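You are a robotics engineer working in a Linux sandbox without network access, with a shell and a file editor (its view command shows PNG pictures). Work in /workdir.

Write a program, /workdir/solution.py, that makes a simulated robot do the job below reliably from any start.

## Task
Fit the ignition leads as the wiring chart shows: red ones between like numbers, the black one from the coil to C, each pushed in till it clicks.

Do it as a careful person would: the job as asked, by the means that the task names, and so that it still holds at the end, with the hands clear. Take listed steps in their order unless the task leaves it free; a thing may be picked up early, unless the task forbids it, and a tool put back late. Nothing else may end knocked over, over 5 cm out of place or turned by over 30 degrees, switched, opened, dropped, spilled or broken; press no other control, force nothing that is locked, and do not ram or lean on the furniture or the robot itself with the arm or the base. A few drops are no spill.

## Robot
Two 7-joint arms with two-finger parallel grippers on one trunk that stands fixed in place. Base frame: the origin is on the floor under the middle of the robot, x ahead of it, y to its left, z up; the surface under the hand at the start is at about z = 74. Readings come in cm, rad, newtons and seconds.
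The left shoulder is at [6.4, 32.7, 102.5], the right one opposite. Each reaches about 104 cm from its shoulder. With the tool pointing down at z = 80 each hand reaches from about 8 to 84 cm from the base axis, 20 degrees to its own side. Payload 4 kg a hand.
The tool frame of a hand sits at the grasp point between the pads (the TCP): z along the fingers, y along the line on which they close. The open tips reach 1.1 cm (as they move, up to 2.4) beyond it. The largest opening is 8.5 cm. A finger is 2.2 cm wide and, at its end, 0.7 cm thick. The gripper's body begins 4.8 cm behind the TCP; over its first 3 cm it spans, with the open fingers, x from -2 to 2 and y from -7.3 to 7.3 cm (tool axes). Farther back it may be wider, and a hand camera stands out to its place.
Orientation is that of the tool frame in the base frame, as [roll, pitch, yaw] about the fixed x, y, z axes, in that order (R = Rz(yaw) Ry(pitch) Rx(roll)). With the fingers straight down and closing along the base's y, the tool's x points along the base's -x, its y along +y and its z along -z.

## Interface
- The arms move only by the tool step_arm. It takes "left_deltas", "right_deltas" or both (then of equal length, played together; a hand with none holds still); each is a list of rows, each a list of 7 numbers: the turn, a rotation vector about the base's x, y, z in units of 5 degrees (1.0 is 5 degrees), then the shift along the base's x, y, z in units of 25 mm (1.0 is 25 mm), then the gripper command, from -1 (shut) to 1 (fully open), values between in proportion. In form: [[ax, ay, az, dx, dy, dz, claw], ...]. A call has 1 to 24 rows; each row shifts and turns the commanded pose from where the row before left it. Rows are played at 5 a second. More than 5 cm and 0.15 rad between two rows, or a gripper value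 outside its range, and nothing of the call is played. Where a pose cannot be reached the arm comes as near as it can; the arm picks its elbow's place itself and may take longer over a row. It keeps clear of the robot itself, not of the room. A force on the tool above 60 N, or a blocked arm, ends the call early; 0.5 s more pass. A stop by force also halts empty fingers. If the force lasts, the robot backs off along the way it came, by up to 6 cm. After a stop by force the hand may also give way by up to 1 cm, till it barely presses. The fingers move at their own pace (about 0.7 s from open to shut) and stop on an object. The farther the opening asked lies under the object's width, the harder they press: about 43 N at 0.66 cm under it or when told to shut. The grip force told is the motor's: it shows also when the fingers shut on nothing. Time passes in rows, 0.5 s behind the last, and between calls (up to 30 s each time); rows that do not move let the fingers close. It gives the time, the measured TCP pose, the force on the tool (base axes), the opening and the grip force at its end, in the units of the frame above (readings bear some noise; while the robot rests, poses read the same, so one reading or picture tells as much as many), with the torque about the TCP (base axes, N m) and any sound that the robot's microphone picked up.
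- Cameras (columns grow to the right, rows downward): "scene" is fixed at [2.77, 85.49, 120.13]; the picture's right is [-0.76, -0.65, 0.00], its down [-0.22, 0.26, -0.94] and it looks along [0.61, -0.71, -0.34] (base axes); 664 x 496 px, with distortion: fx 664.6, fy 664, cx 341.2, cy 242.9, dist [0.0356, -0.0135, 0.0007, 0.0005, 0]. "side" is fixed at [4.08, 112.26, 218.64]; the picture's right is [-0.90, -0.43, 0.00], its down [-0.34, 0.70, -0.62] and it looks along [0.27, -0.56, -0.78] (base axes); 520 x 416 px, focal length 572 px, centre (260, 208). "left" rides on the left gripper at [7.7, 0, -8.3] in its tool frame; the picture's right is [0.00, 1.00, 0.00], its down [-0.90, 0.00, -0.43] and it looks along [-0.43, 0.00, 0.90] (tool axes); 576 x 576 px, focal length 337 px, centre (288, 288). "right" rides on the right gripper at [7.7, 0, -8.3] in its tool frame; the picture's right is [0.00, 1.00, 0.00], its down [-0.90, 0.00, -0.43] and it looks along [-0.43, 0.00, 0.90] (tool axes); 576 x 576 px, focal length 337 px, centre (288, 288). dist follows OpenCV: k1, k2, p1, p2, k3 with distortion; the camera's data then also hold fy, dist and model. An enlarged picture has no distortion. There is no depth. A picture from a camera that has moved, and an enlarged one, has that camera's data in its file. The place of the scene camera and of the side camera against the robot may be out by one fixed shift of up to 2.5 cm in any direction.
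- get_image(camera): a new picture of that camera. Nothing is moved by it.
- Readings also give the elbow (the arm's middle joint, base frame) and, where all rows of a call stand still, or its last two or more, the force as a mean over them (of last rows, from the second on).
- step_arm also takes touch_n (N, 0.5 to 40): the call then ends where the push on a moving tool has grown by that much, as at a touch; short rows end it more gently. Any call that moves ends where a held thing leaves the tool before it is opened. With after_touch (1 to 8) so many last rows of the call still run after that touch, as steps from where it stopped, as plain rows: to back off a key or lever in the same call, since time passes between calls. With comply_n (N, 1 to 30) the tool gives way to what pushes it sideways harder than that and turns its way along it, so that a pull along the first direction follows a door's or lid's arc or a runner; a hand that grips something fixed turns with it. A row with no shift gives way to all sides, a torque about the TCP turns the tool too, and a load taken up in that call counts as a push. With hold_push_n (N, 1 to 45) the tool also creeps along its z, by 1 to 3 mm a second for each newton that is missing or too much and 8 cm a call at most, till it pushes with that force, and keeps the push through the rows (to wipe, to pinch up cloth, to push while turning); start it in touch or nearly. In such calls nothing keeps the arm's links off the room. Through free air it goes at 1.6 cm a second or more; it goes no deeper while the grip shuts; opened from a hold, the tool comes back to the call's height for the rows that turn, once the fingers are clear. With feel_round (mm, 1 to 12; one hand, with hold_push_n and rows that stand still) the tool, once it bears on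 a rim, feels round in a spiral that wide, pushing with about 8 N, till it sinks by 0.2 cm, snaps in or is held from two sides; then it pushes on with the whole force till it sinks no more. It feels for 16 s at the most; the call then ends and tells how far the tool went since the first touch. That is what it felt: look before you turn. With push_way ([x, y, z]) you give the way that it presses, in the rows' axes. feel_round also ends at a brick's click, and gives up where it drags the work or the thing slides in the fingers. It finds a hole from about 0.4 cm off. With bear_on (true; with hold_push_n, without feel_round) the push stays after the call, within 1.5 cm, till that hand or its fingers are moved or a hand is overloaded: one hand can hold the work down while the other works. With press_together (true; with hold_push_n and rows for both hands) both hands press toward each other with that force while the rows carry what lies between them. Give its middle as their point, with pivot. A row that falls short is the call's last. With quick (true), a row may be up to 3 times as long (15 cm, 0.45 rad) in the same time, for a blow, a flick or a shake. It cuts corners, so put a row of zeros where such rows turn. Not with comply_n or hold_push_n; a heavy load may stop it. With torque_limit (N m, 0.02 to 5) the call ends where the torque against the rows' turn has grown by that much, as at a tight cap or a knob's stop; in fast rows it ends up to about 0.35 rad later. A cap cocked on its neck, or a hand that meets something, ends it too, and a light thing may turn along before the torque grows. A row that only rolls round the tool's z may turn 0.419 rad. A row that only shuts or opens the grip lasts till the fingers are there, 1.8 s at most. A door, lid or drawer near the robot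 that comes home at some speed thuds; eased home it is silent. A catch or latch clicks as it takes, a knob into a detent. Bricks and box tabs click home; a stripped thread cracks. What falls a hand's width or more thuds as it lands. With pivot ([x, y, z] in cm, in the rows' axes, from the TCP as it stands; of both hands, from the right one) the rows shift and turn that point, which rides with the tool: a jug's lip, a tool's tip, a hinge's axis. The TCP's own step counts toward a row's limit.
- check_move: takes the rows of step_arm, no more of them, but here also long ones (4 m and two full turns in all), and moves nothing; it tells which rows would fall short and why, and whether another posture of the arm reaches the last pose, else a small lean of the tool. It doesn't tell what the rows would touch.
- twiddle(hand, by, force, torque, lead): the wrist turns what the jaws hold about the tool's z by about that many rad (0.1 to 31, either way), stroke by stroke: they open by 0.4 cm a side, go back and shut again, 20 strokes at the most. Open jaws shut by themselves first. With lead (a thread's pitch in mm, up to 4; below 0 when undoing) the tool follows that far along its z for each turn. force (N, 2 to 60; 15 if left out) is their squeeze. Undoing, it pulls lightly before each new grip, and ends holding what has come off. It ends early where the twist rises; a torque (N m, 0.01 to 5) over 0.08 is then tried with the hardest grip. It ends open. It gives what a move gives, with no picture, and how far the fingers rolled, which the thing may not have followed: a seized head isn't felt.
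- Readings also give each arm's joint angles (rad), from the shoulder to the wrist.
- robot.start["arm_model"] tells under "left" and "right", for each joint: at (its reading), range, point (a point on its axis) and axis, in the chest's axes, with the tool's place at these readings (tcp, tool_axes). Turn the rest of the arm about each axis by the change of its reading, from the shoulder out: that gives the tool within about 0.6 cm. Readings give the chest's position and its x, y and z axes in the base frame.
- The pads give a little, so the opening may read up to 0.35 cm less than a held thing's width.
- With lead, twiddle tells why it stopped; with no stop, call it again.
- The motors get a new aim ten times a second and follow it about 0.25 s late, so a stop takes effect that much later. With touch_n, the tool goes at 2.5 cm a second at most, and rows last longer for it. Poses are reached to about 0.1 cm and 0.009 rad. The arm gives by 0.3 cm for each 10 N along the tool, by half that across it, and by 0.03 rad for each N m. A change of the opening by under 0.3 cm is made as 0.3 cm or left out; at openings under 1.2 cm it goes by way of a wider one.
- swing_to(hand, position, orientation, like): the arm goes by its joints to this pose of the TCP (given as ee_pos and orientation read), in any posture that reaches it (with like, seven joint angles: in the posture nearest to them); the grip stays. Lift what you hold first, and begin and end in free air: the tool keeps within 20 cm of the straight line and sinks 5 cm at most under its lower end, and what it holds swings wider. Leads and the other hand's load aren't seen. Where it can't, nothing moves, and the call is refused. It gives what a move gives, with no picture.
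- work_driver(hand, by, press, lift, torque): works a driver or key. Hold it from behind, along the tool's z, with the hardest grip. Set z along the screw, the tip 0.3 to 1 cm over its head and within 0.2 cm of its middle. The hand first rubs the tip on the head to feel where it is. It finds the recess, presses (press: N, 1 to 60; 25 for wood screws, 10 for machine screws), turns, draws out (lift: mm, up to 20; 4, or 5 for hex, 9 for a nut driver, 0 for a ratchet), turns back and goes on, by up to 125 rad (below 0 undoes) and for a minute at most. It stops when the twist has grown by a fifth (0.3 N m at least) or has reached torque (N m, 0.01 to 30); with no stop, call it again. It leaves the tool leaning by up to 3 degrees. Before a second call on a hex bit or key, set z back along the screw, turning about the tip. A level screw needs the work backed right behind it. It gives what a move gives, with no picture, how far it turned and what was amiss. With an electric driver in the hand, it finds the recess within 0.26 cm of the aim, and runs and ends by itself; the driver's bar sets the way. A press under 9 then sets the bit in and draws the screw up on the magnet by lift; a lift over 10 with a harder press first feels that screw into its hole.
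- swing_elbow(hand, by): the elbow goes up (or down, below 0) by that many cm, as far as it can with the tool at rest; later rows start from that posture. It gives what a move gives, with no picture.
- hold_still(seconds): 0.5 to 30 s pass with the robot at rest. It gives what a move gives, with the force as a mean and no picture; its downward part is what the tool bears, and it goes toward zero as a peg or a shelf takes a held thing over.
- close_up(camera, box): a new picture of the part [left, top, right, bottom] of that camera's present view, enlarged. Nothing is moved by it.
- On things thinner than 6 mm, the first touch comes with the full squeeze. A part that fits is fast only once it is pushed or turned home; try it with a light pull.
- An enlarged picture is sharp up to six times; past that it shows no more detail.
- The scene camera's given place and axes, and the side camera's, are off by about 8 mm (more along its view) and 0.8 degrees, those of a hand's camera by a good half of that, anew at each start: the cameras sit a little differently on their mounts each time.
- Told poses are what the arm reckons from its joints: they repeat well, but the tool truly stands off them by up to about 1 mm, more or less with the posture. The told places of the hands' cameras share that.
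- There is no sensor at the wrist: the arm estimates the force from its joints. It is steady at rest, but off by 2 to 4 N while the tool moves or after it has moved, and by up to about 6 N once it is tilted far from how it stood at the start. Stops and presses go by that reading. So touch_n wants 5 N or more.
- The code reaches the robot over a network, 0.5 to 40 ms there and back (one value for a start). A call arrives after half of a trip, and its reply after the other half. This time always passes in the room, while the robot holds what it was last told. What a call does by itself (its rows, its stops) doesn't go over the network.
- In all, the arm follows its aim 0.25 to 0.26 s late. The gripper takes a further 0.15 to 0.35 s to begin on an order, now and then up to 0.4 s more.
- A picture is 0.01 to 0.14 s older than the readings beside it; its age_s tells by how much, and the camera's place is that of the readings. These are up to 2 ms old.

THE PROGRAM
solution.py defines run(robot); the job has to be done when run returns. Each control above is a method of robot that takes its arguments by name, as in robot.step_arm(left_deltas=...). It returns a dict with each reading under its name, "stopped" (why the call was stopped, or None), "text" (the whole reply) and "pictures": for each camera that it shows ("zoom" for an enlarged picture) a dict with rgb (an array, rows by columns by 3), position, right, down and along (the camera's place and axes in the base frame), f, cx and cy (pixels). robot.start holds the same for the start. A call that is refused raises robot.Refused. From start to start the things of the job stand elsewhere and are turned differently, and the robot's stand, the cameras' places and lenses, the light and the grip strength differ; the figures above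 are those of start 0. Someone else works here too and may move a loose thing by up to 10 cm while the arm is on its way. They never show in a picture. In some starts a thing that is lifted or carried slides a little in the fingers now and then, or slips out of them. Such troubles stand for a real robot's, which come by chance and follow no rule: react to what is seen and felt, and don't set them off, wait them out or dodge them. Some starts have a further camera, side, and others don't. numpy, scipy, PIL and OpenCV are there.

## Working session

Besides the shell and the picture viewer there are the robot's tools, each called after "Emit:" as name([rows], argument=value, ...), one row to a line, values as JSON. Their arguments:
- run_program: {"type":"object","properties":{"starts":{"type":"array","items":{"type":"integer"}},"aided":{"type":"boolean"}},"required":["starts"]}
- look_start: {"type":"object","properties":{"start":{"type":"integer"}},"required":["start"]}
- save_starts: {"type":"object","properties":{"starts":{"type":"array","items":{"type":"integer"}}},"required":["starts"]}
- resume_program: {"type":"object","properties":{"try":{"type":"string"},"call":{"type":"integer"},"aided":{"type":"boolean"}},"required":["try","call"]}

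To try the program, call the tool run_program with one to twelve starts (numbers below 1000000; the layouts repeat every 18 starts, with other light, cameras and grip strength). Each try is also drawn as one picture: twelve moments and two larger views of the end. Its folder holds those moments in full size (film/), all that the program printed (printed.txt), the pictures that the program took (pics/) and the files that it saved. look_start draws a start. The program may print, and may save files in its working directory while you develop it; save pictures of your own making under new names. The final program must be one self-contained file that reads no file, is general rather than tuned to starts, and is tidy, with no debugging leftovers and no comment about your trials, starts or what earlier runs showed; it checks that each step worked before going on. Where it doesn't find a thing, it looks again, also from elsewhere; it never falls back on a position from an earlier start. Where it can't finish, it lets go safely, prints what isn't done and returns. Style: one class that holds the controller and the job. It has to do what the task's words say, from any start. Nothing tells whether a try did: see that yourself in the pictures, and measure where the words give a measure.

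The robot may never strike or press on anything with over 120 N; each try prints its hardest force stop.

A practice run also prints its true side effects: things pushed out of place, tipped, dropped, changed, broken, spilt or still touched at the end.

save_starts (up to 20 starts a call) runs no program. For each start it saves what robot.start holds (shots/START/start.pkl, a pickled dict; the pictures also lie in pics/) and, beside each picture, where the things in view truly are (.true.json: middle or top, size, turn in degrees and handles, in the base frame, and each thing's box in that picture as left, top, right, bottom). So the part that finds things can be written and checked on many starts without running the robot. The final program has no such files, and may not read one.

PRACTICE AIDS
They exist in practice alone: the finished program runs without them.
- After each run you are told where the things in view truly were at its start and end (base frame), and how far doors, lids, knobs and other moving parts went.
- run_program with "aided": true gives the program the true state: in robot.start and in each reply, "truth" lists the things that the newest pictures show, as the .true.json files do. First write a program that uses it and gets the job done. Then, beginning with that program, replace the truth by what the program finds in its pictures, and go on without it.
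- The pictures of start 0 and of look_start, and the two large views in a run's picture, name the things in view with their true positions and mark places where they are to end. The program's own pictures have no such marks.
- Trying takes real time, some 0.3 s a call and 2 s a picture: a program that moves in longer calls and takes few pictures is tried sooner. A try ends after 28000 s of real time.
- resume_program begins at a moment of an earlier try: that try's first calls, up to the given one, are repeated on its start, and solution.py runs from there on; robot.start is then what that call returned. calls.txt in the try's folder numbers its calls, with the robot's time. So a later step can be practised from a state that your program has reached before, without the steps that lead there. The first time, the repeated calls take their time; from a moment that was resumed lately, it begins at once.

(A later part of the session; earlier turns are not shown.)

View /workdir/my/v.png

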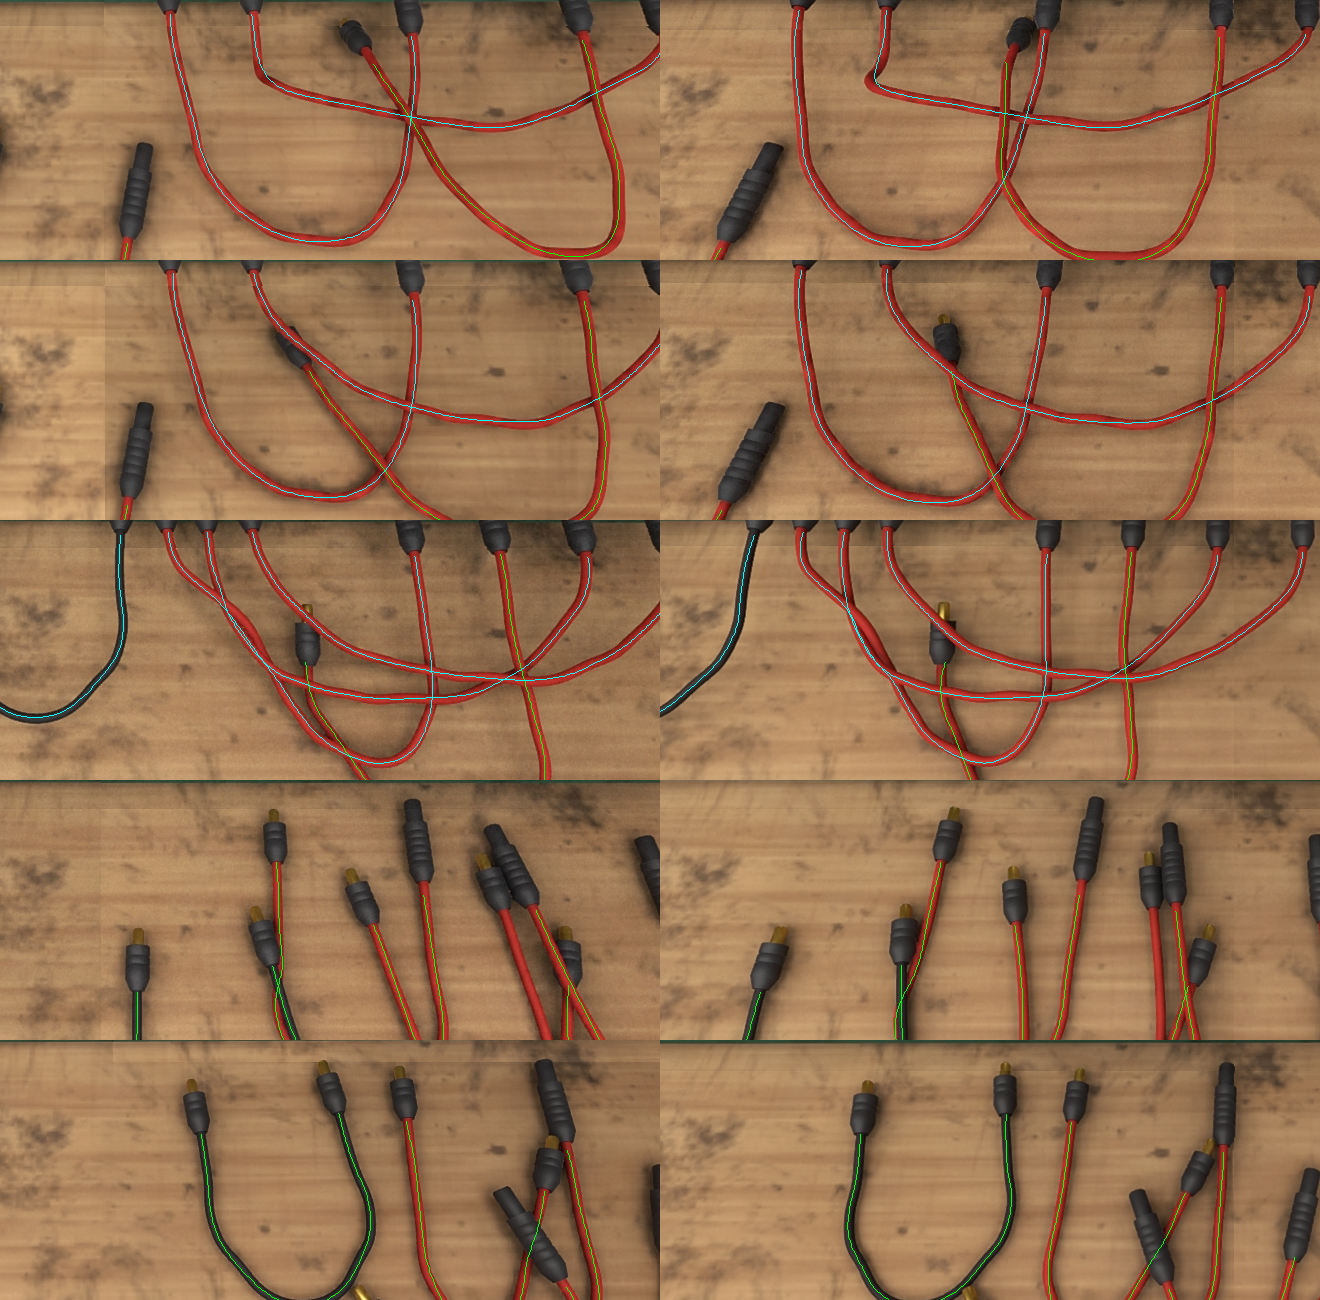

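```bash
cd /workdir && cat mk.sh && wc -l core.py && sh mk.sh && wc -l solution.py && cat tail.py | head -120
```

```text
cd /workdir; cat core.py tail.py > solution.py; python3 -m pyflakes core.py 2>/dev/null; python3 -c "import ast;ast.parse(open('solution.py').read())"
1476 core.py
1579 solution.py


import pickle,traceback,time,functools
np.set_printoptions(precision=2,suppress=True,linewidth=250)
LOG=open('log.txt','w'); DEV={'n':0,'truth':[]}
def log(*a): print(*a,file=LOG,flush=True)
def pk(v): return dict(v._replace(rgb=np.clip(v.rgb,0,255).astype(np.uint8))._asdict())
def bs(b):
    if b is None: return 'None'
    return f"{'L' if b.shape==LONG else 'S' if b.colour==RED else 'K'}{b.at} y{np.degrees(yaw_of(b.way)):.0f} p{np.degrees(np.arcsin(b.way[2])):.0f}"
def tboots(T):
    out=[]
    for t in T:
        if 'boot' in t['name']:
            u=heading(np.radians(t['yaw']+90),np.radians(t['tilt']-90)); sh=LONG if 'long' in t['name'] else SHORT
            out.append(Boot(sh,RED if 'red' in t['name'] else BLACK,np.array(t['centre'])+u*(sh.body-sh.nose)/2,u))
    return out
def tnear(p):
    T=tboots(DEV['truth']); return min(T,key=lambda t:norm(t.at-p)) if T else None
def nm(s): return s.part[0]+'%d'%abs(round(s.y))
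class Spy:
    def __init__(s,r): s.r=r; s.start=r.start; s.Refused=r.Refused
    def __getattr__(s,k):
        def f(**kw):
            o=getattr(s.r,k)(**kw); DEV['n']+=1
            if 'truth' in o and k!='step_arm': DEV['truth']=o['truth']
            if k in('step_arm','swing_to'):
                x=[l[:90] for l in o['text'].split('\n') if l and not l.startswith(('left_','right_','chest','t:')) and 'joints allow' not in l and 'snap' not in l and 'no touch' not in l and 'stops so far' not in l]
                if x or o['stopped']: log('      !',DEV['n'],o['t'],x or o['stopped'],[(h,o[h+'_ee_pos'],o[h+'_contact_force'],o[h+'_width']) for h in HANDS if h+'_deltas' in kw])
            return o
        return f
_fit=fit_boot
def fit_boot(*a,**k):
    r=_fit(*a,**k); DEV.setdefault('q',[]).append(round(float(r[1]),2)); return r
def qs(): q=DEV.get('q'); DEV['q']=[]; return q
class Dev(LeadFitter):
    def at(s): return f"[{DEV['n']} t{s.state['t']:.0f}]"
    def measure_sockets(s):
        o=s.origin; super().measure_sockets(); log('board',o,s.origin,'%.2f'%np.degrees(yaw_of(s.axes[:,0])),[nm(a)+nm(b) for a,b in s.wiring],[s.mount[h]*[1,1,1,57,57,57] for h in HANDS])
    def loose_boots(s,views):
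        s.views=views; s.boots=super().loose_boots(views); return s.boots
    def survey(s,v):
        super().survey(v); T=tboots(DEV['truth'])
        log(s.at(),'survey',v,'boots',len(s.boots),'leads',len(s.leads),'seated',len(s.seated))
        pickle.dump(dict(views=[pk(v) for v in s.views],origin=s.origin,axes=s.axes,seated=[k.y for k in s.seated],truth=DEV['truth']),open(f"s{DEV['n']:04d}.pkl",'wb'))
        c=s.at_board(-14,-16,-4.6); im=np.hstack([laid_flat(v,v.rgb,c,-s.axes[:,1],-s.axes[:,0],52,.1)[290:750,k*520:k*520+520] for k,v in enumerate(s.views)])
        im=np.clip(im[...,::-1],0,255).astype(np.uint8).copy(); f=lambda P:np.round(((c-P)@s.axes)[:,1::-1]/.1+[520,230]).astype(np.int32)
        for i,l in enumerate(s.leads): cv2.polylines(im,[f(points_of(l))],False,[(255,255,255),(0,255,0),(255,0,0),(0,255,255),(255,255,0)][i],1)
        for p in s.fitted_paths: cv2.polylines(im,[f(p)],False,(255,0,255),1)
        for b in s.boots: cv2.circle(im,tuple(f(b.at[None])[0].tolist()),3,(0,255,0),-1)
        cv2.putText(im,str(DEV['n']),(5,25),0,.8,(0,255,0),2); cv2.imwrite(f"s{DEV['n']:04d}.jpg",im)
    def plan(s):
        P=super().plan(); l,p=P[0]
        log(s.at(),'plan',nm(p[0]),nm(p[1]),bs(l.boots[0]),bs(l.boots[1]),'crowd',np.array([crowding(waist_of(b),b.way,*s.obstacles(l)) for b in l.boots]),'under %.1f'%sum(lies_under(l,o) for o in s.leads if o is not l)); return P
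    def tow(s,l,e,a): log('  ',s.at(),'TOW',bs(l.boots[e]),a); return super().tow(l,e,a)
    def pick(s,h,l,e):
        b=l.boots[e]; qs(); r=super().pick(h,l,e); log('  ',s.at(),'pick',h,'OK' if r else 'FAILED',bs(getattr(s,'insp',None)),qs(),'w',s.state[h+'_width'],s.state[h+'_grasp_force'],'z',s.pose(h)[0][2],'true',bs(tnear(b.at))); return r
    def draw_clear(s,h,c):
        p=s.pose(h)[0]; r=super().draw_clear(h,c); d=norm(s.pose(h)[0]-p)
        if d>.05 or not r: log('  ',s.at(),'DRAW %.1f'%d,r)
        return r
    def straddle(s,h,p,F,o):
        n=DEV['n']; r=super().straddle(h,p,F,o)
        if DEV['n']>n+1: log('  ',s.at(),'SLIDE',DEV['n']-n,r,'crowd %.1f'%crowding(p,F[:,0],*o))
        return r
    def boot_in(s,h,k):
        qs(); b=super().boot_in(h,k); t=tnear(s.plugged(k).at)
        log('  ',s.at(),'seat' if b and s.in_board(b.at)[0]>-.14 else 'seat BAD',nm(k),b and s.in_board(b.at)-[0,k.y,0],qs(),'true',t and s.in_board(t.at)-[0,k.y,0])
        pickle.dump(dict(view=pk(s.lastv),origin=s.origin,axes=s.axes,y=k.y,truth=DEV['truth']),open(f"b{DEV['n']:04d}.pkl",'wb')); return b
    def look_at(s,*a): s.lastv=super().look_at(*a); return s.lastv
    def unhook(s,l):
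        n=s.at(); r=super().unhook(l)
        if r: log('  ',n,'! UNHOOK')
        return r
    def come_free(s,h): log('  ',s.at(),'FREE',h,s.in_board(s.pose(h)[0]),s.force(h)); return super().come_free(h)
    def unplug(s,l): log('  ',s.at(),'! UNPLUG',nm(l.sockets[1])); return super().unplug(l)
    def advance(s,v):
        try: return super().advance(v)
        except Exception: log(traceback.format_exc()); raise
    def inspect(s,h,b): s.insp=super().inspect(h,b); return s.insp
    def lay_down(s,h,l,spot): log('  ',s.at(),'LAY',h,s.pose(h)[0],bs(spot)); return super().lay_down(h,l,spot)
    def check_grip(s,h,v):
        qs(); b0=s.held[h]; r=super().check_grip(h,v); p,F=s.pose(h); t=tnear(p)
        log('    ',s.at(),'grip','ok' if r else 'BAD',bs(b0),'->',bs(s.held[h]),qs(),'true',t and bs(t._replace(at=(t.at-p)@F,way=t.way@F))); return r
    def push(s,h,hole,*a):
        s.tr=[]; s.ph=(h,hole,s.held[h]); r=super().push(h,hole,*a); s.ph=None
        log('    ',s.at(),'push','ok' if r else 'MISSED','hole',s.in_board(hole),'maxF %.0f'%max(-x[1][0] for x in s.tr),'end',s.tr[-1][0],s.tr[-1][1],' '.join('%.1f:%.0f'%(x[0][0],-x[1][0]) for x in s.tr)); return r
    ph=None
    def play(s,*a,**k):
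        r=super().play(*a,**k)
        if s.ph: h,hole,b=s.ph; p,F=s.pose(h); s.tr.append((p+F@tip_of(b)-hole,s.force(h)))
        return r
def run(robot):
    d=Dev(Spy(robot))
    if 'RES' in globals() and robot.start['t']>5:
        DEV['n']=RES['n']; d.origin=np.array(RES['origin']); d.axes=np.array(RES['axes']); D,H=DISTRIBUTOR,HEAD
        d.wiring=[(D[1],H[0]),(D[2],H[2]),(D[3],H[3]),(D[4],H[1]),(COIL,D[0])]; d.seated={k for k in SOCKETS if k.y in RES['seated']}
        for h,m in zip(HANDS,RES['mount']):
            d.camera[h]=seen_from(d.view_of(h,d.robot.get_image(camera=h)['pictures'][h]),*d.pose(h)); d.mount[h]=np.array(m)/[1,1,1,57,57,57]
            d.opening[h]=2.7 if d.state[h+'_width']>1.9 else 0
    try: d.run()
    except Exception: log(traceback.format_exc()); print('CRASH')
    log(d.at(),'END seated',len(d.seated),'proven',len(d.proven))
```

```bash
cd /workdir && sed -n 1,520p core.py
```

```text
"""Fits five ignition leads to an engine board, with two arms and their hand cameras.

Lengths are in cm, in the base frame. A hand's frame has x the way a held boot points and z up
along the fingers. The board's frame has its origin in the mouth of the distributor's leftmost
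socket, x into the sockets and z up.
"""
from collections import namedtuple
from contextlib import suppress
from itertools import accumulate, combinations, permutations

import cv2
import numpy as np
from scipy.ndimage import gaussian_filter1d
from scipy.optimize import least_squares, linear_sum_assignment
from scipy.spatial.distance import cdist
from scipy.spatial.transform import Rotation

View = namedtuple("View", "rgb eye axes f centre")
Shape = namedtuple("Shape", "body nose nose_radius hole_radius")
Boot = namedtuple("Boot", "shape colour at way")  # at: where the nose leaves the body
Cable = namedtuple("Cable", "cost path view")
Lead = namedtuple("Lead", "boots sockets path glow")  # sockets: known once one end is in
Socket = namedtuple("Socket", "part shape y")

HANDS = ("left", "right")
OTHER = {"left": "right", "right": "left"}
OUTWARD = {"left": 1, "right": -1}
SHOULDER = {"left": np.array([6.4, 32.7]), "right": np.array([6.4, -32.7])}
TOOL_TO_HAND = np.diag([-1.0, 1.0, -1.0])
WORK_POSTURE = [-0.5, 0.7, -1.1, 1.6, -2.54, -1.4, -0.84]
UP = np.array([0.0, 0.0, 1.0])

SHORT = Shape(3.0, 1.3, 0.4, 0.42)
LONG = Shape(4.6, 2.0, 0.6, 0.64)
BOOT_RADIUS = 0.85
CABLE_RADIUS = 0.33
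BLACK, BRASS, RED, WOOD = range(4)
CABLE_LENGTH = {BLACK: 31.7, RED: 38.3}
WOOD_RGB = np.array([170, 130, 92], np.float32)

BENCH = 74.0
SOCKET_HEIGHT = 5.0
BOARD_RIGHT, BOARD_LEFT, BOARD_DEPTH = -43.6, 15.0, 13.0
COIL = Socket("coil", SHORT, 10.7)
DISTRIBUTOR = [Socket("distributor", SHORT, -3.0 * i) for i in range(5)]
HEAD = [Socket("head", LONG, -20.2 - 6.0 * i) for i in range(4)]
SOCKETS = [COIL] + DISTRIBUTOR + HEAD
LABELS = {"distributor": (1.6, 2.13, 1.86), "head": (0.7, 2.5, 1.94)}  # behind, above, size

GRIP_BEHIND = {SHORT: 1.5, LONG: 1.9}  # the grasp point, from the boot's front shoulder
GRIP_ABOVE = 1.8  # and from its axis
HOVER = 1.8  # this far over a grasp, the fingers pass over a lying boot
FULL_OPENING = 8.5
PICK_OPENING = 2.7
LAY_OPENING = 4.2
RELEASE_OPENING = 2.05
HANDS_APART = 17.5
CARRY_HEIGHT = 7.0  # of the grasp point over the sockets
HARDEST_PUSH = 52.0


# ---------------------------------------------------------------- geometry

def norm(v):
    return np.linalg.norm(v, axis=-1)


def unit(v):
    return v / np.maximum(norm(v), 1e-9)[..., None]


def ramp(x, zero, one):
    return np.clip((x - zero) / (one - zero), 0, 1)


def soften(residual):
    """Residuals whose squares grow only slowly for outliers."""
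    return np.sign(residual) * np.sqrt(np.log1p(residual ** 2))


def heading(yaw, pitch=0.0):
    yaw, pitch = np.broadcast_arrays(yaw, pitch)
    return np.stack([np.cos(yaw) * np.cos(pitch), np.sin(yaw) * np.cos(pitch), np.sin(pitch)], -1)


def yaw_of(way):
    return np.arctan2(way[1], way[0])


def frame_along(way):
    side = unit(np.cross(UP, way))
    return np.stack([way, side, np.cross(way, side)], -1)


def circle(count):
    return heading(np.arange(count) * 2 * np.pi / count)


def grid(*axes):
    return np.stack(np.meshgrid(*axes, indexing="ij"), -1).reshape(-1, len(axes)).astype(float)


def tail_of(boot):
    return boot.at - boot.shape.body * boot.way


def tip_of(boot):
    return boot.at + boot.shape.nose * boot.way


def waist_of(boot):
    """Where the boot is held."""
    return boot.at - GRIP_BEHIND[boot.shape] * boot.way


def spine_of(boot):
    return np.linspace(tail_of(boot), tip_of(boot), 9)


def placed(boot, points):
    return boot.at + points @ frame_along(boot.way).T


# ---------------------------------------------------------------- pictures

def project(view, points):
    local = (points - view.eye) @ view.axes
    return local[..., :2] / np.maximum(local[..., 2:], 1e-3) * view.f + view.centre


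def on_level(view, pixels, z):
    """Where the rays through these pixels meet the level plane at height z."""
    rays = np.c_[(pixels - view.centre) / view.f, np.ones(len(pixels))] @ view.axes.T
    return view.eye + rays * (z - view.eye[2]) / np.minimum(rays[:, 2:], -1e-3)


def sample(image, pixels, outside=0.0):
    """The image's values at an array of pixel positions."""
    flat = np.clip(pixels, -9, 9999).reshape(-1, 2).astype(np.float32)
    sheet = np.resize(flat, (len(flat) // 1024 + 1, 1024, 2))
    values = cv2.remap(image, sheet, None, cv2.INTER_LINEAR, borderValue=(outside,) * 4)
    channels = image.shape[2:]
    return values.reshape((-1,) + channels)[:len(flat)].reshape(pixels.shape[:-1] + channels)


def laid_flat(view, image, centre, across, down, half_size, step):
    """The image resampled on a square of the plane through centre."""
    ticks = np.arange(-round(half_size / step), round(half_size / step) + 1) * step
    points = centre + ticks[:, None, None] * down + ticks[None, :, None] * across
    return sample(image, project(view, points))


def remounted(view, error):
    """The view with its camera shifted and turned in its own axes."""
    return view._replace(eye=view.eye + view.axes @ error[:3],
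                         axes=view.axes @ Rotation.from_rotvec(error[3:]).as_matrix())


def seen_from(view, origin, frame):
    return view._replace(eye=(view.eye - origin) @ frame, axes=frame.T @ view.axes)


def edge_offsets(image, pixels, normals, reach):
    """The distance along each normal to the strongest step in colour, and that step's size."""
    ticks = np.arange(-reach - 3, reach + 3.01, 0.5)
    profiles = sample(image, pixels[:, None] + ticks[:, None] * normals[:, None], np.nan)
    slope = gaussian_filter1d(np.atleast_3d(profiles), 2, axis=1, order=1, mode="nearest")
    slope = np.nan_to_num(norm(slope))
    peak = np.argmax(slope[:, 6:-6] * (1 - 0.3 * (ticks[6:-6] / reach) ** 2), 1) + 6
    before, top, after = (slope[np.arange(len(peak)), peak + i] for i in (-1, 0, 1))
    fine = (before - after) / np.minimum(before - 2 * top + after, -1e-9)
    return ticks[peak] + 0.25 * np.clip(fine, -1, 1), top


def materials(view):
    """For black rubber, brass, red cable and wood, a map of how much each pixel looks like it."""
    r, g, b = cv2.split(cv2.GaussianBlur(view.rgb, (0, 0), 0.8) + 1)
    warmth = ramp((r - b) / (r + b), 0.09, 0.2)
    light = np.median(np.append(r[warmth == 1][::50], WOOD_RGB[0]))
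    return ((1 - warmth) * ramp(r / light, 0.85, 0.65) * ramp(g / r, 1.3, 1.1),
            ramp((g - b) / (g + b), 0.22, 0.32),
            ramp((r - g) / (r + g), 0.22, 0.46),
            warmth)


def mount_error(view):
    """A hand camera's error on its mount, from a view of the open pads in the tool's frame."""
    points, tangents = [], []
    for side in (-1, 1):
        for start, end, count in (([-1.1, 0, -2.35], [-1.1, 0, 0.5], 16), ([-0.6, 0, 1.1], [0.6, 0, 1.1], 10)):
            edge = (np.linspace(start, end, count) + [0, 4.265, 0]) * [1, side, 1]
            points.append(edge)
            tangents.append(np.gradient(project(view, edge), axis=0))
    points = np.concatenate(points)
    normals = unit(np.concatenate(tangents))[:, ::-1] * [1, -1]

    across = np.arange(-1.3, 1.31, 0.06)
    shifts = grid(across, across, np.arange(-1.8, 1.81, 0.15))
    pixels = project(view, points - (shifts @ view.axes.T)[:, None])
    shade = cv2.GaussianBlur(np.log(view.rgb[..., 0] + 40), (0, 0), 0.75)
    contrast = abs(sample(shade, pixels + 1.5 * normals) - sample(shade, pixels - 1.5 * normals))
    error = np.r_[shifts[np.argmax(np.minimum(contrast, 0.3).mean(1))], 0, 0, 0]

    for reach in (4, 2, 2):
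        pixels = project(remounted(view, error), points)
        offsets, strength = edge_offsets(view.rgb, pixels, normals, reach)

        def residuals(guess):
            moved = np.sum((project(remounted(view, guess), points) - pixels) * normals, 1)
            return np.r_[soften((moved - offsets) * ramp(strength, 0, 4) / 0.4), guess[3:] / 0.004]

        error = least_squares(residuals, error, x_scale=[1, 1, 1, 0.02, 0.02, 0.02]).x
    return error


# ---------------------------------------------------------------- the board

def green_points(view):
    """The points of the green board that this view shows."""
    r, g, b = cv2.split(cv2.GaussianBlur(view.rgb, (0, 0), 1))
    green = ((g > 1.3 * r + 5) & (g > 0.95 * b)).astype(np.uint8)
    rows, columns = np.nonzero(cv2.morphologyEx(green, cv2.MORPH_OPEN, np.ones((3, 3))))
    return on_level(view, np.c_[columns, rows], BENCH + 0.8)


def find_hole(view, near, side, radius, reach):
    """The middle of a dark round mouth within reach (across, up) of near, and how clear it is."""
    step = 0.025
    shade = np.log(view.rgb[..., 1:].mean(2) + 15)
    flat = cv2.GaussianBlur(laid_flat(view, shade, near, side, UP, max(reach) + radius + 0.3, step), (0, 0), 1)
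    middle = len(flat) // 2
    ring = circle(24)[:, :2]
    centres = middle + grid(*(np.arange(-limit, limit, 0.04) for limit in reach))[:, None] / step
    rise = (sample(flat, centres + ring * (radius + 0.06) / step)
            - sample(flat, centres + ring * (radius - 0.1) / step))
    scores = np.clip(rise, -0.5, 0.3).mean(1) / 0.3
    centre = centres[np.argmax(scores), 0]
    offsets, _ = edge_offsets(flat, centre + ring * radius / step, ring, 4)
    fine = least_squares(lambda x: ring @ x[:2] + x[2] - offsets, np.zeros(3), loss="soft_l1").x
    across, up = (centre + fine[:2] - middle) * step
    return near + across * side + up * UP, scores.max()


def label_of(view, hole, axes, part):
    """The label above a socket, upright, with a margin round it."""
    behind, above, size = LABELS[part]
    return laid_flat(view, view.rgb[..., 1], hole + axes @ [behind, 0, above], -axes[:, 1], -UP, 0.65 * size, size / 40)


def label_match(one, other):
    return cv2.matchTemplate(one, other[9:-9, 12:-12], cv2.TM_CCOEFF_NORMED).max()


# ---------------------------------------------------------------- boots

def likeness(view, maps, shape, at, way):
    """How well boots at these places match the picture (up to 1), and their cables' colours."""
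    side = unit(np.cross(way, view.eye - at))

    def share(material, along, across):
        t, s = grid(along, across).T[..., None]
        return sample(maps[material], project(view, at[:, None] + t * way[:, None] + s * side[:, None])).mean(1)

    barrel = np.linspace(0.6 - shape.body, -0.2, 5)
    behind = -shape.body - np.array([0.6, 1.0, 1.5])
    width = [-0.55, 0, 0.55]
    body = share(BLACK, barrel, width) + np.minimum(0.35, 0.8 * share(RED, barrel, width))
    spill = (share(BLACK, barrel, [-1.2, 1.2]) + share(BLACK, behind + 0.3, [-0.85, 0.85])
             + share(BLACK, [shape.nose - 0.5, shape.nose], [-0.9, 0.9])
             + share(BLACK, [shape.nose + 0.8], [-0.3, 0.3])) / 4
    red = share(RED, behind, [0])
    if shape == SHORT:
        nose, black = share(BRASS, [0.8, 1.1], [-0.15, 0.15]), share(BLACK, behind, [0])
    else:
        nose, black = share(BLACK, [0.7, 1.2, 1.7], [-0.3, 0.3]), 0
    score = (body * (1 - spill)) ** 2 * (0.25 + 0.75 * nose) * (0.15 + 0.85 * np.maximum(red, black))
    return score, np.where(red >= black, RED, BLACK)


def distinct(found):
    """Of scored boots that overlap, only the best; best first."""
    found = sorted(found, key=lambda item: -item[0])
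    middles = np.array([(tail_of(boot) + tip_of(boot)) / 2 for _, boot in found])
    free = np.ones(len(found), bool)
    kept = []
    for i, (score, boot) in enumerate(found):
        if free[i]:
            kept.append((score, boot))
            free &= cdist(middles, spine_of(boot)[1:-1]).min(1) > 1.4
    return kept


def spot_boots(view, level, allowed):
    """Scored boots that the view shows at about this height, at places that allowed accepts."""
    maps = materials(view)
    dark = (maps[BLACK] > 0.5).astype(np.uint8)
    rows, columns = np.nonzero(dark)
    points = on_level(view, np.c_[columns, rows], level)
    scale = (points - view.eye) @ view.axes[:, 2] / view.f
    solid = (maps[BLACK] + maps[RED] > 0.3).astype(np.uint8)
    thickness = cv2.distanceTransform(cv2.morphologyEx(solid, cv2.MORPH_CLOSE, np.ones((3, 3))), cv2.DIST_L2, 3)
    points = points[(thickness[rows, columns] * scale > 0.55) & allowed(points)]
    points = np.unique(np.round(points / 0.2), axis=0) * 0.2
    points[:, 2] = level
    points = points[sample(maps[WOOD], project(view, points[:, None] + 2.5 * circle(12))).mean(1) > 0.5]

    ways = np.tile(circle(48), (len(points), 1))
    points = np.repeat(points, 48, 0)
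    found = []
    for shape in (SHORT, LONG):
        at = points + 0.4 * shape.body * ways
        scores, colours = likeness(view, maps, shape, at, ways)
        found += [(scores[i], Boot(shape, colours[i], at[i], ways[i])) for i in np.nonzero(scores > 0.15)[0]]
    return distinct(found)


def outline(view, boot):
    """Points of the boot's outline in its own frame, and the outline's normals in the picture."""
    body, nose, nose_radius, _ = boot.shape
    ring = circle(48)[:, :2]
    spacing = 0.1 * view.f / norm(boot.at - view.eye)
    parts = []
    for sections in ([(-body, 0.5), (0.8 - body, BOOT_RADIUS), (0, BOOT_RADIUS)],
                     [(0, nose_radius), (nose - 0.12, nose_radius), (nose, nose_radius - 0.1)],
                     [(-body - 2, CABLE_RADIUS), (-body, CABLE_RADIUS)]):
        solid = np.concatenate([np.c_[np.full(len(ring), t), radius * ring] for t, radius in sections])
        pixels = project(view, placed(boot, solid)).astype(np.float32)
        hull = cv2.convexHull(pixels, returnPoints=False)[:, 0]
        hull = np.r_[hull, hull[0]]
        sides = np.diff(pixels[hull], axis=0)
        run_up = np.r_[0, np.cumsum(norm(sides))]
        ticks = np.arange(0, run_up[-1] - 0.1, spacing)
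        points = np.stack([np.interp(ticks, run_up, values) for values in solid[hull].T], 1)
        normals = unit(sides[np.searchsorted(run_up, ticks, "right") - 1])[:, ::-1] * [1, -1]
        parts.append((pixels[hull], points, normals))

    shown = []
    for own, points, _ in parts[:2]:
        shown += [all(cv2.pointPolygonTest(hull, tuple(pixel), True) < -1 for hull, _, _ in parts if hull is not own)
                  for pixel in project(view, placed(boot, points))]
    from_behind = (view.eye - tail_of(boot)) @ boot.way < 0
    shown += list((parts[2][1][:, 0] > -body - 0.3) & from_behind & (boot.colour == RED))
    return tuple(np.concatenate([part[i] for part in parts])[shown] for i in (1, 2))


def fit_boot(views, boot, slack, visible=None):
    """The boot moved till its outline lies on the views' edges, and the share of it that does.

    slack is how far its x, y, z, yaw and pitch are likely to be out.
    """
    first = np.r_[boot.at, yaw_of(boot.way), np.arcsin(boot.way[2])]
    shades = [np.log(view.rgb + 30) for view in views]

    def posed(pose):
        return boot._replace(at=pose[:3], way=heading(pose[3], pose[4]))

    def misses(pose):
        return np.concatenate([np.sum((project(view, placed(posed(pose), points)) - targets) * normals, 1) / scale
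                               for view, points, normals, targets, scale in edges])

    pose = first
    for reach in (0.3, 0.15, 0.07):
        edges, weights = [], []
        for view, shade in zip(views, shades):
            points, normals = outline(view, posed(pose))
            if visible:
                keep = visible(placed(posed(pose), points))
                points, normals = points[keep], normals[keep]
            scale = view.f / norm(boot.at - view.eye)
            pixels = project(view, placed(posed(pose), points))
            offsets, strength = edge_offsets(shade, pixels, normals, int(np.clip(reach * scale, 2, 10)))
            edges.append((view, points, normals, pixels + offsets[:, None] * normals, np.sqrt(scale / 60)))
            weights.append(ramp(strength, 0, 0.04))
        weights = np.concatenate(weights)
        pose = least_squares(lambda x: np.r_[soften(misses(x)) * weights / 2, (x - first) / slack], pose).x
    return posed(pose), np.mean(weights * (abs(misses(pose)) < 2))


# ---------------------------------------------------------------- cables

def cable_map(view, colour):
    """A map that is about 1 along the middle of cables of this colour."""
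    material = materials(view)[colour]
    scale = view.f / (view.eye[2] - BENCH)
    if colour == BLACK:
        ridge = cv2.GaussianBlur(material, (0, 0), 0.12 * scale)
        return ridge * ramp(cv2.blur(material, (int(4 * scale),) * 2), 1.6, 0.5)
    glow = cv2.GaussianBlur(material * (view.rgb[..., 0] - view.rgb[..., 1]), (0, 0), 0.06 * scale)
    return glow / np.maximum(cv2.dilate(glow, np.ones((int(2 * scale),) * 2)), 70)


def trace(view, boot, ends, slack):
    """The likeliest cables from boot to each of ends and, last, to a boot that is none of these.

    slack is how far a cable's length may seem to be out.
    """
    beam, turns = 900, np.radians(np.arange(-33, 34, 3.0))
    support, rubber, length = cable_map(view, boot.colour), materials(view)[BLACK], CABLE_LENGTH[boot.colour]
    tails = on_level(view, project(view, np.array([tail_of(each) for each in [boot] + ends])), BENCH + CABLE_RADIUS)
    paths = tails[0] + np.linspace(-0.4, 0.4, 5)[:, None, None] * frame_along(boot.way)[:, 1]
    yaw, bend, cost = np.full(5, yaw_of(-boot.way)), np.zeros(5), np.zeros(5)
    best = [Cable(99.0, None, view)] * len(tails)
    for step in range(1, int(length) + 8):
        yaw = yaw[:, None] + turns
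        ahead = paths[:, -1, None] + heading(yaw)
        seen = sum(sample(support, project(view, ahead - back * heading(yaw)), 0.6) for back in (0, 0.5)) / 2
        cost = (cost[:, None] + 3 * (1 - seen) ** 2 + 1.5 * turns ** 2 + 3 * (turns - bend[:, None]) ** 2).ravel()
        yaw, ahead = yaw.ravel(), ahead.reshape(-1, 3)
        order = np.argsort(cost)[:4 * beam]
        cells = np.round(np.c_[ahead[order, :2] / 0.2, yaw[order] / 0.09]) @ [1e6, 1e3, 1]
        keep = order[np.sort(np.unique(cells, return_index=True)[1])[:beam]]
        paths = np.concatenate([paths[keep // len(turns)], ahead[keep, None]], 1)
        yaw, bend, cost = yaw[keep], turns[keep % len(turns)], cost[keep]

        gaps = cdist(tails, paths[:, -1])
        endings = [2 * gap ** 2 + 12 * (1 - heading(yaw) @ end.way) for end, gap in zip(ends, gaps[1:])]
        endings.append(8 - 8 * sample(rubber, project(view, paths[:, -1] + heading(yaw))) + 12 * (gaps.min(0) < 2))
        for i, ending in enumerate(endings):
            total = cost + ending + ((step - length) / slack) ** 2
            if total.min() < best[i].cost:
                best[i] = Cable(total.min(), smooth(paths[np.argmin(total)]), view)
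    return best


def follow(views, boot, ends, slack=2.5):
    """The best that trace finds in any of the views."""
    traced = [trace(view, boot, ends, slack) for view in views]
    return [min(cables, key=lambda cable: cable.cost) for cables in zip(*traced)]


def in_space(views, cable, boots):
    """The path of the cable between two boots, at the heights on which the views agree."""
    pixels = project(cable.view, cable.path)
    levels = BENCH + CABLE_RADIUS + np.arange(0, 10, 0.2)
    points = np.stack([on_level(cable.view, pixels, level) for level in levels], 1)
    support = sum(sample(cable_map(view, boots[0].colour), project(view, points), 0.6)
                  for view in views if view is not cable.view)
    misfits = 1 - gaussian_filter1d(support, 2, axis=0)[2::5] + 0.02 * levels
    misfits[[0, -1]] += [(levels - boot.at[2]) ** 2 * (0.1 + (boot.at[2] > BENCH + 3)) for boot in boots]
    slopes = np.subtract.outer(levels, levels) ** 2
    costs = list(accumulate(misfits, lambda cost, misfit: misfit + (cost + slopes).min(1)))
    choices = [np.argmin(costs[-1])]
    for cost in costs[-2::-1]:
        choices.insert(0, np.argmin(cost + slopes[choices[0]]))
    heights = gaussian_filter1d(np.repeat(levels[choices], 5), 4, mode="nearest")
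    return on_level(cable.view, pixels, heights[:, None])


def lead_along(views, cable, boots, sockets):
    colours = sample(cable.view.rgb, project(cable.view, cable.path))
    return Lead(boots, sockets, in_space(views, cable, boots), colours[:, 0] - colours[:, 1])


def smooth(path):
    """The path with about five points to the cm."""
    ticks = np.linspace(0, len(path) - 1, 5 * len(path))
    dense = np.stack([np.interp(ticks, np.arange(len(path)), values) for values in path.T], 1)
    return gaussian_filter1d(dense, 2, axis=0, mode="nearest")


def points_of(lead):
    return np.concatenate([spine_of(lead.boots[0])[::-1], lead.path, spine_of(lead.boots[1])])


def strain(one, other):
    """How far two boots lie from where the ends of one resting lead would."""
    apart = (tail_of(one) - tail_of(other)) @ frame_along(unit(one.way + other.way + 1e-6))
    return 3 * np.log1p((norm(apart - [0, 11.2, 0]) / 1.5) ** 2 + (norm(one.way - other.way) / 0.2) ** 2)


def shading(lead, point):
    """The cable's least brightness near the point, against its usual one there.

    A cable is shaded where another crosses over it. Where that can't be seen, the result lies
    between the two cases.
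    """
    distance = norm(lead.path - point)
    if lead.boots[0].colour != RED or distance.min() > 0.9:
        return 0.85
    return lead.glow[distance < 2.5].min() / max(np.percentile(lead.glow[distance < 4], 70), 1)


def crossings(lead, other):
    """The points where two leads cross, each with how clearly the other lies on top (0 to 1)."""
    points = points_of(lead)
    gaps = cdist(points[:, :2], points_of(other)[:, :2]).min(1)
    while lead is not other and gaps.min() < 0.3:
        point = points[np.argmin(gaps)]
        yield point, ramp(shading(other, point) - shading(lead, point), -0.05, 0.2)
        gaps[norm(points - point) < 4] = np.inf


def lies_under(lead, other):
    return sum(under for _, under in crossings(lead, other))


def clearance(points, others):
    """The least distance between two sets of points, seen from above."""
    return cdist(points[:, :2], others[:, :2]).min(initial=99)


def nearness(centre, way, points, along, across):
    """1 if any of the points is over a box round the centre, falling to 0 at 1 cm outside it."""
    offsets = abs((points - centre) @ frame_along(heading(yaw_of(way)))[:, :2]) - [along, across]
    return ramp(offsets.max(1).min(initial=9), 1.0, 0)


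def crowding(centre, way, cables, fixtures):
    """How much points of cables and of taller, fixed things are in the way of a grasp: 1 and 2 at most."""
    return nearness(centre, way, cables, 1.3, 1.9) + 2 * nearness(centre, way, fixtures, 1.2, 4.6)


class LeadFitter:
    """The robot's controller and the job."""

    def __init__(self, robot):
        self.robot = robot
        self.state = robot.start
        self.opening = dict.fromkeys(HANDS, FULL_OPENING)
        self.held = {}  # for each hand that holds a boot, that boot in the hand's frame
```

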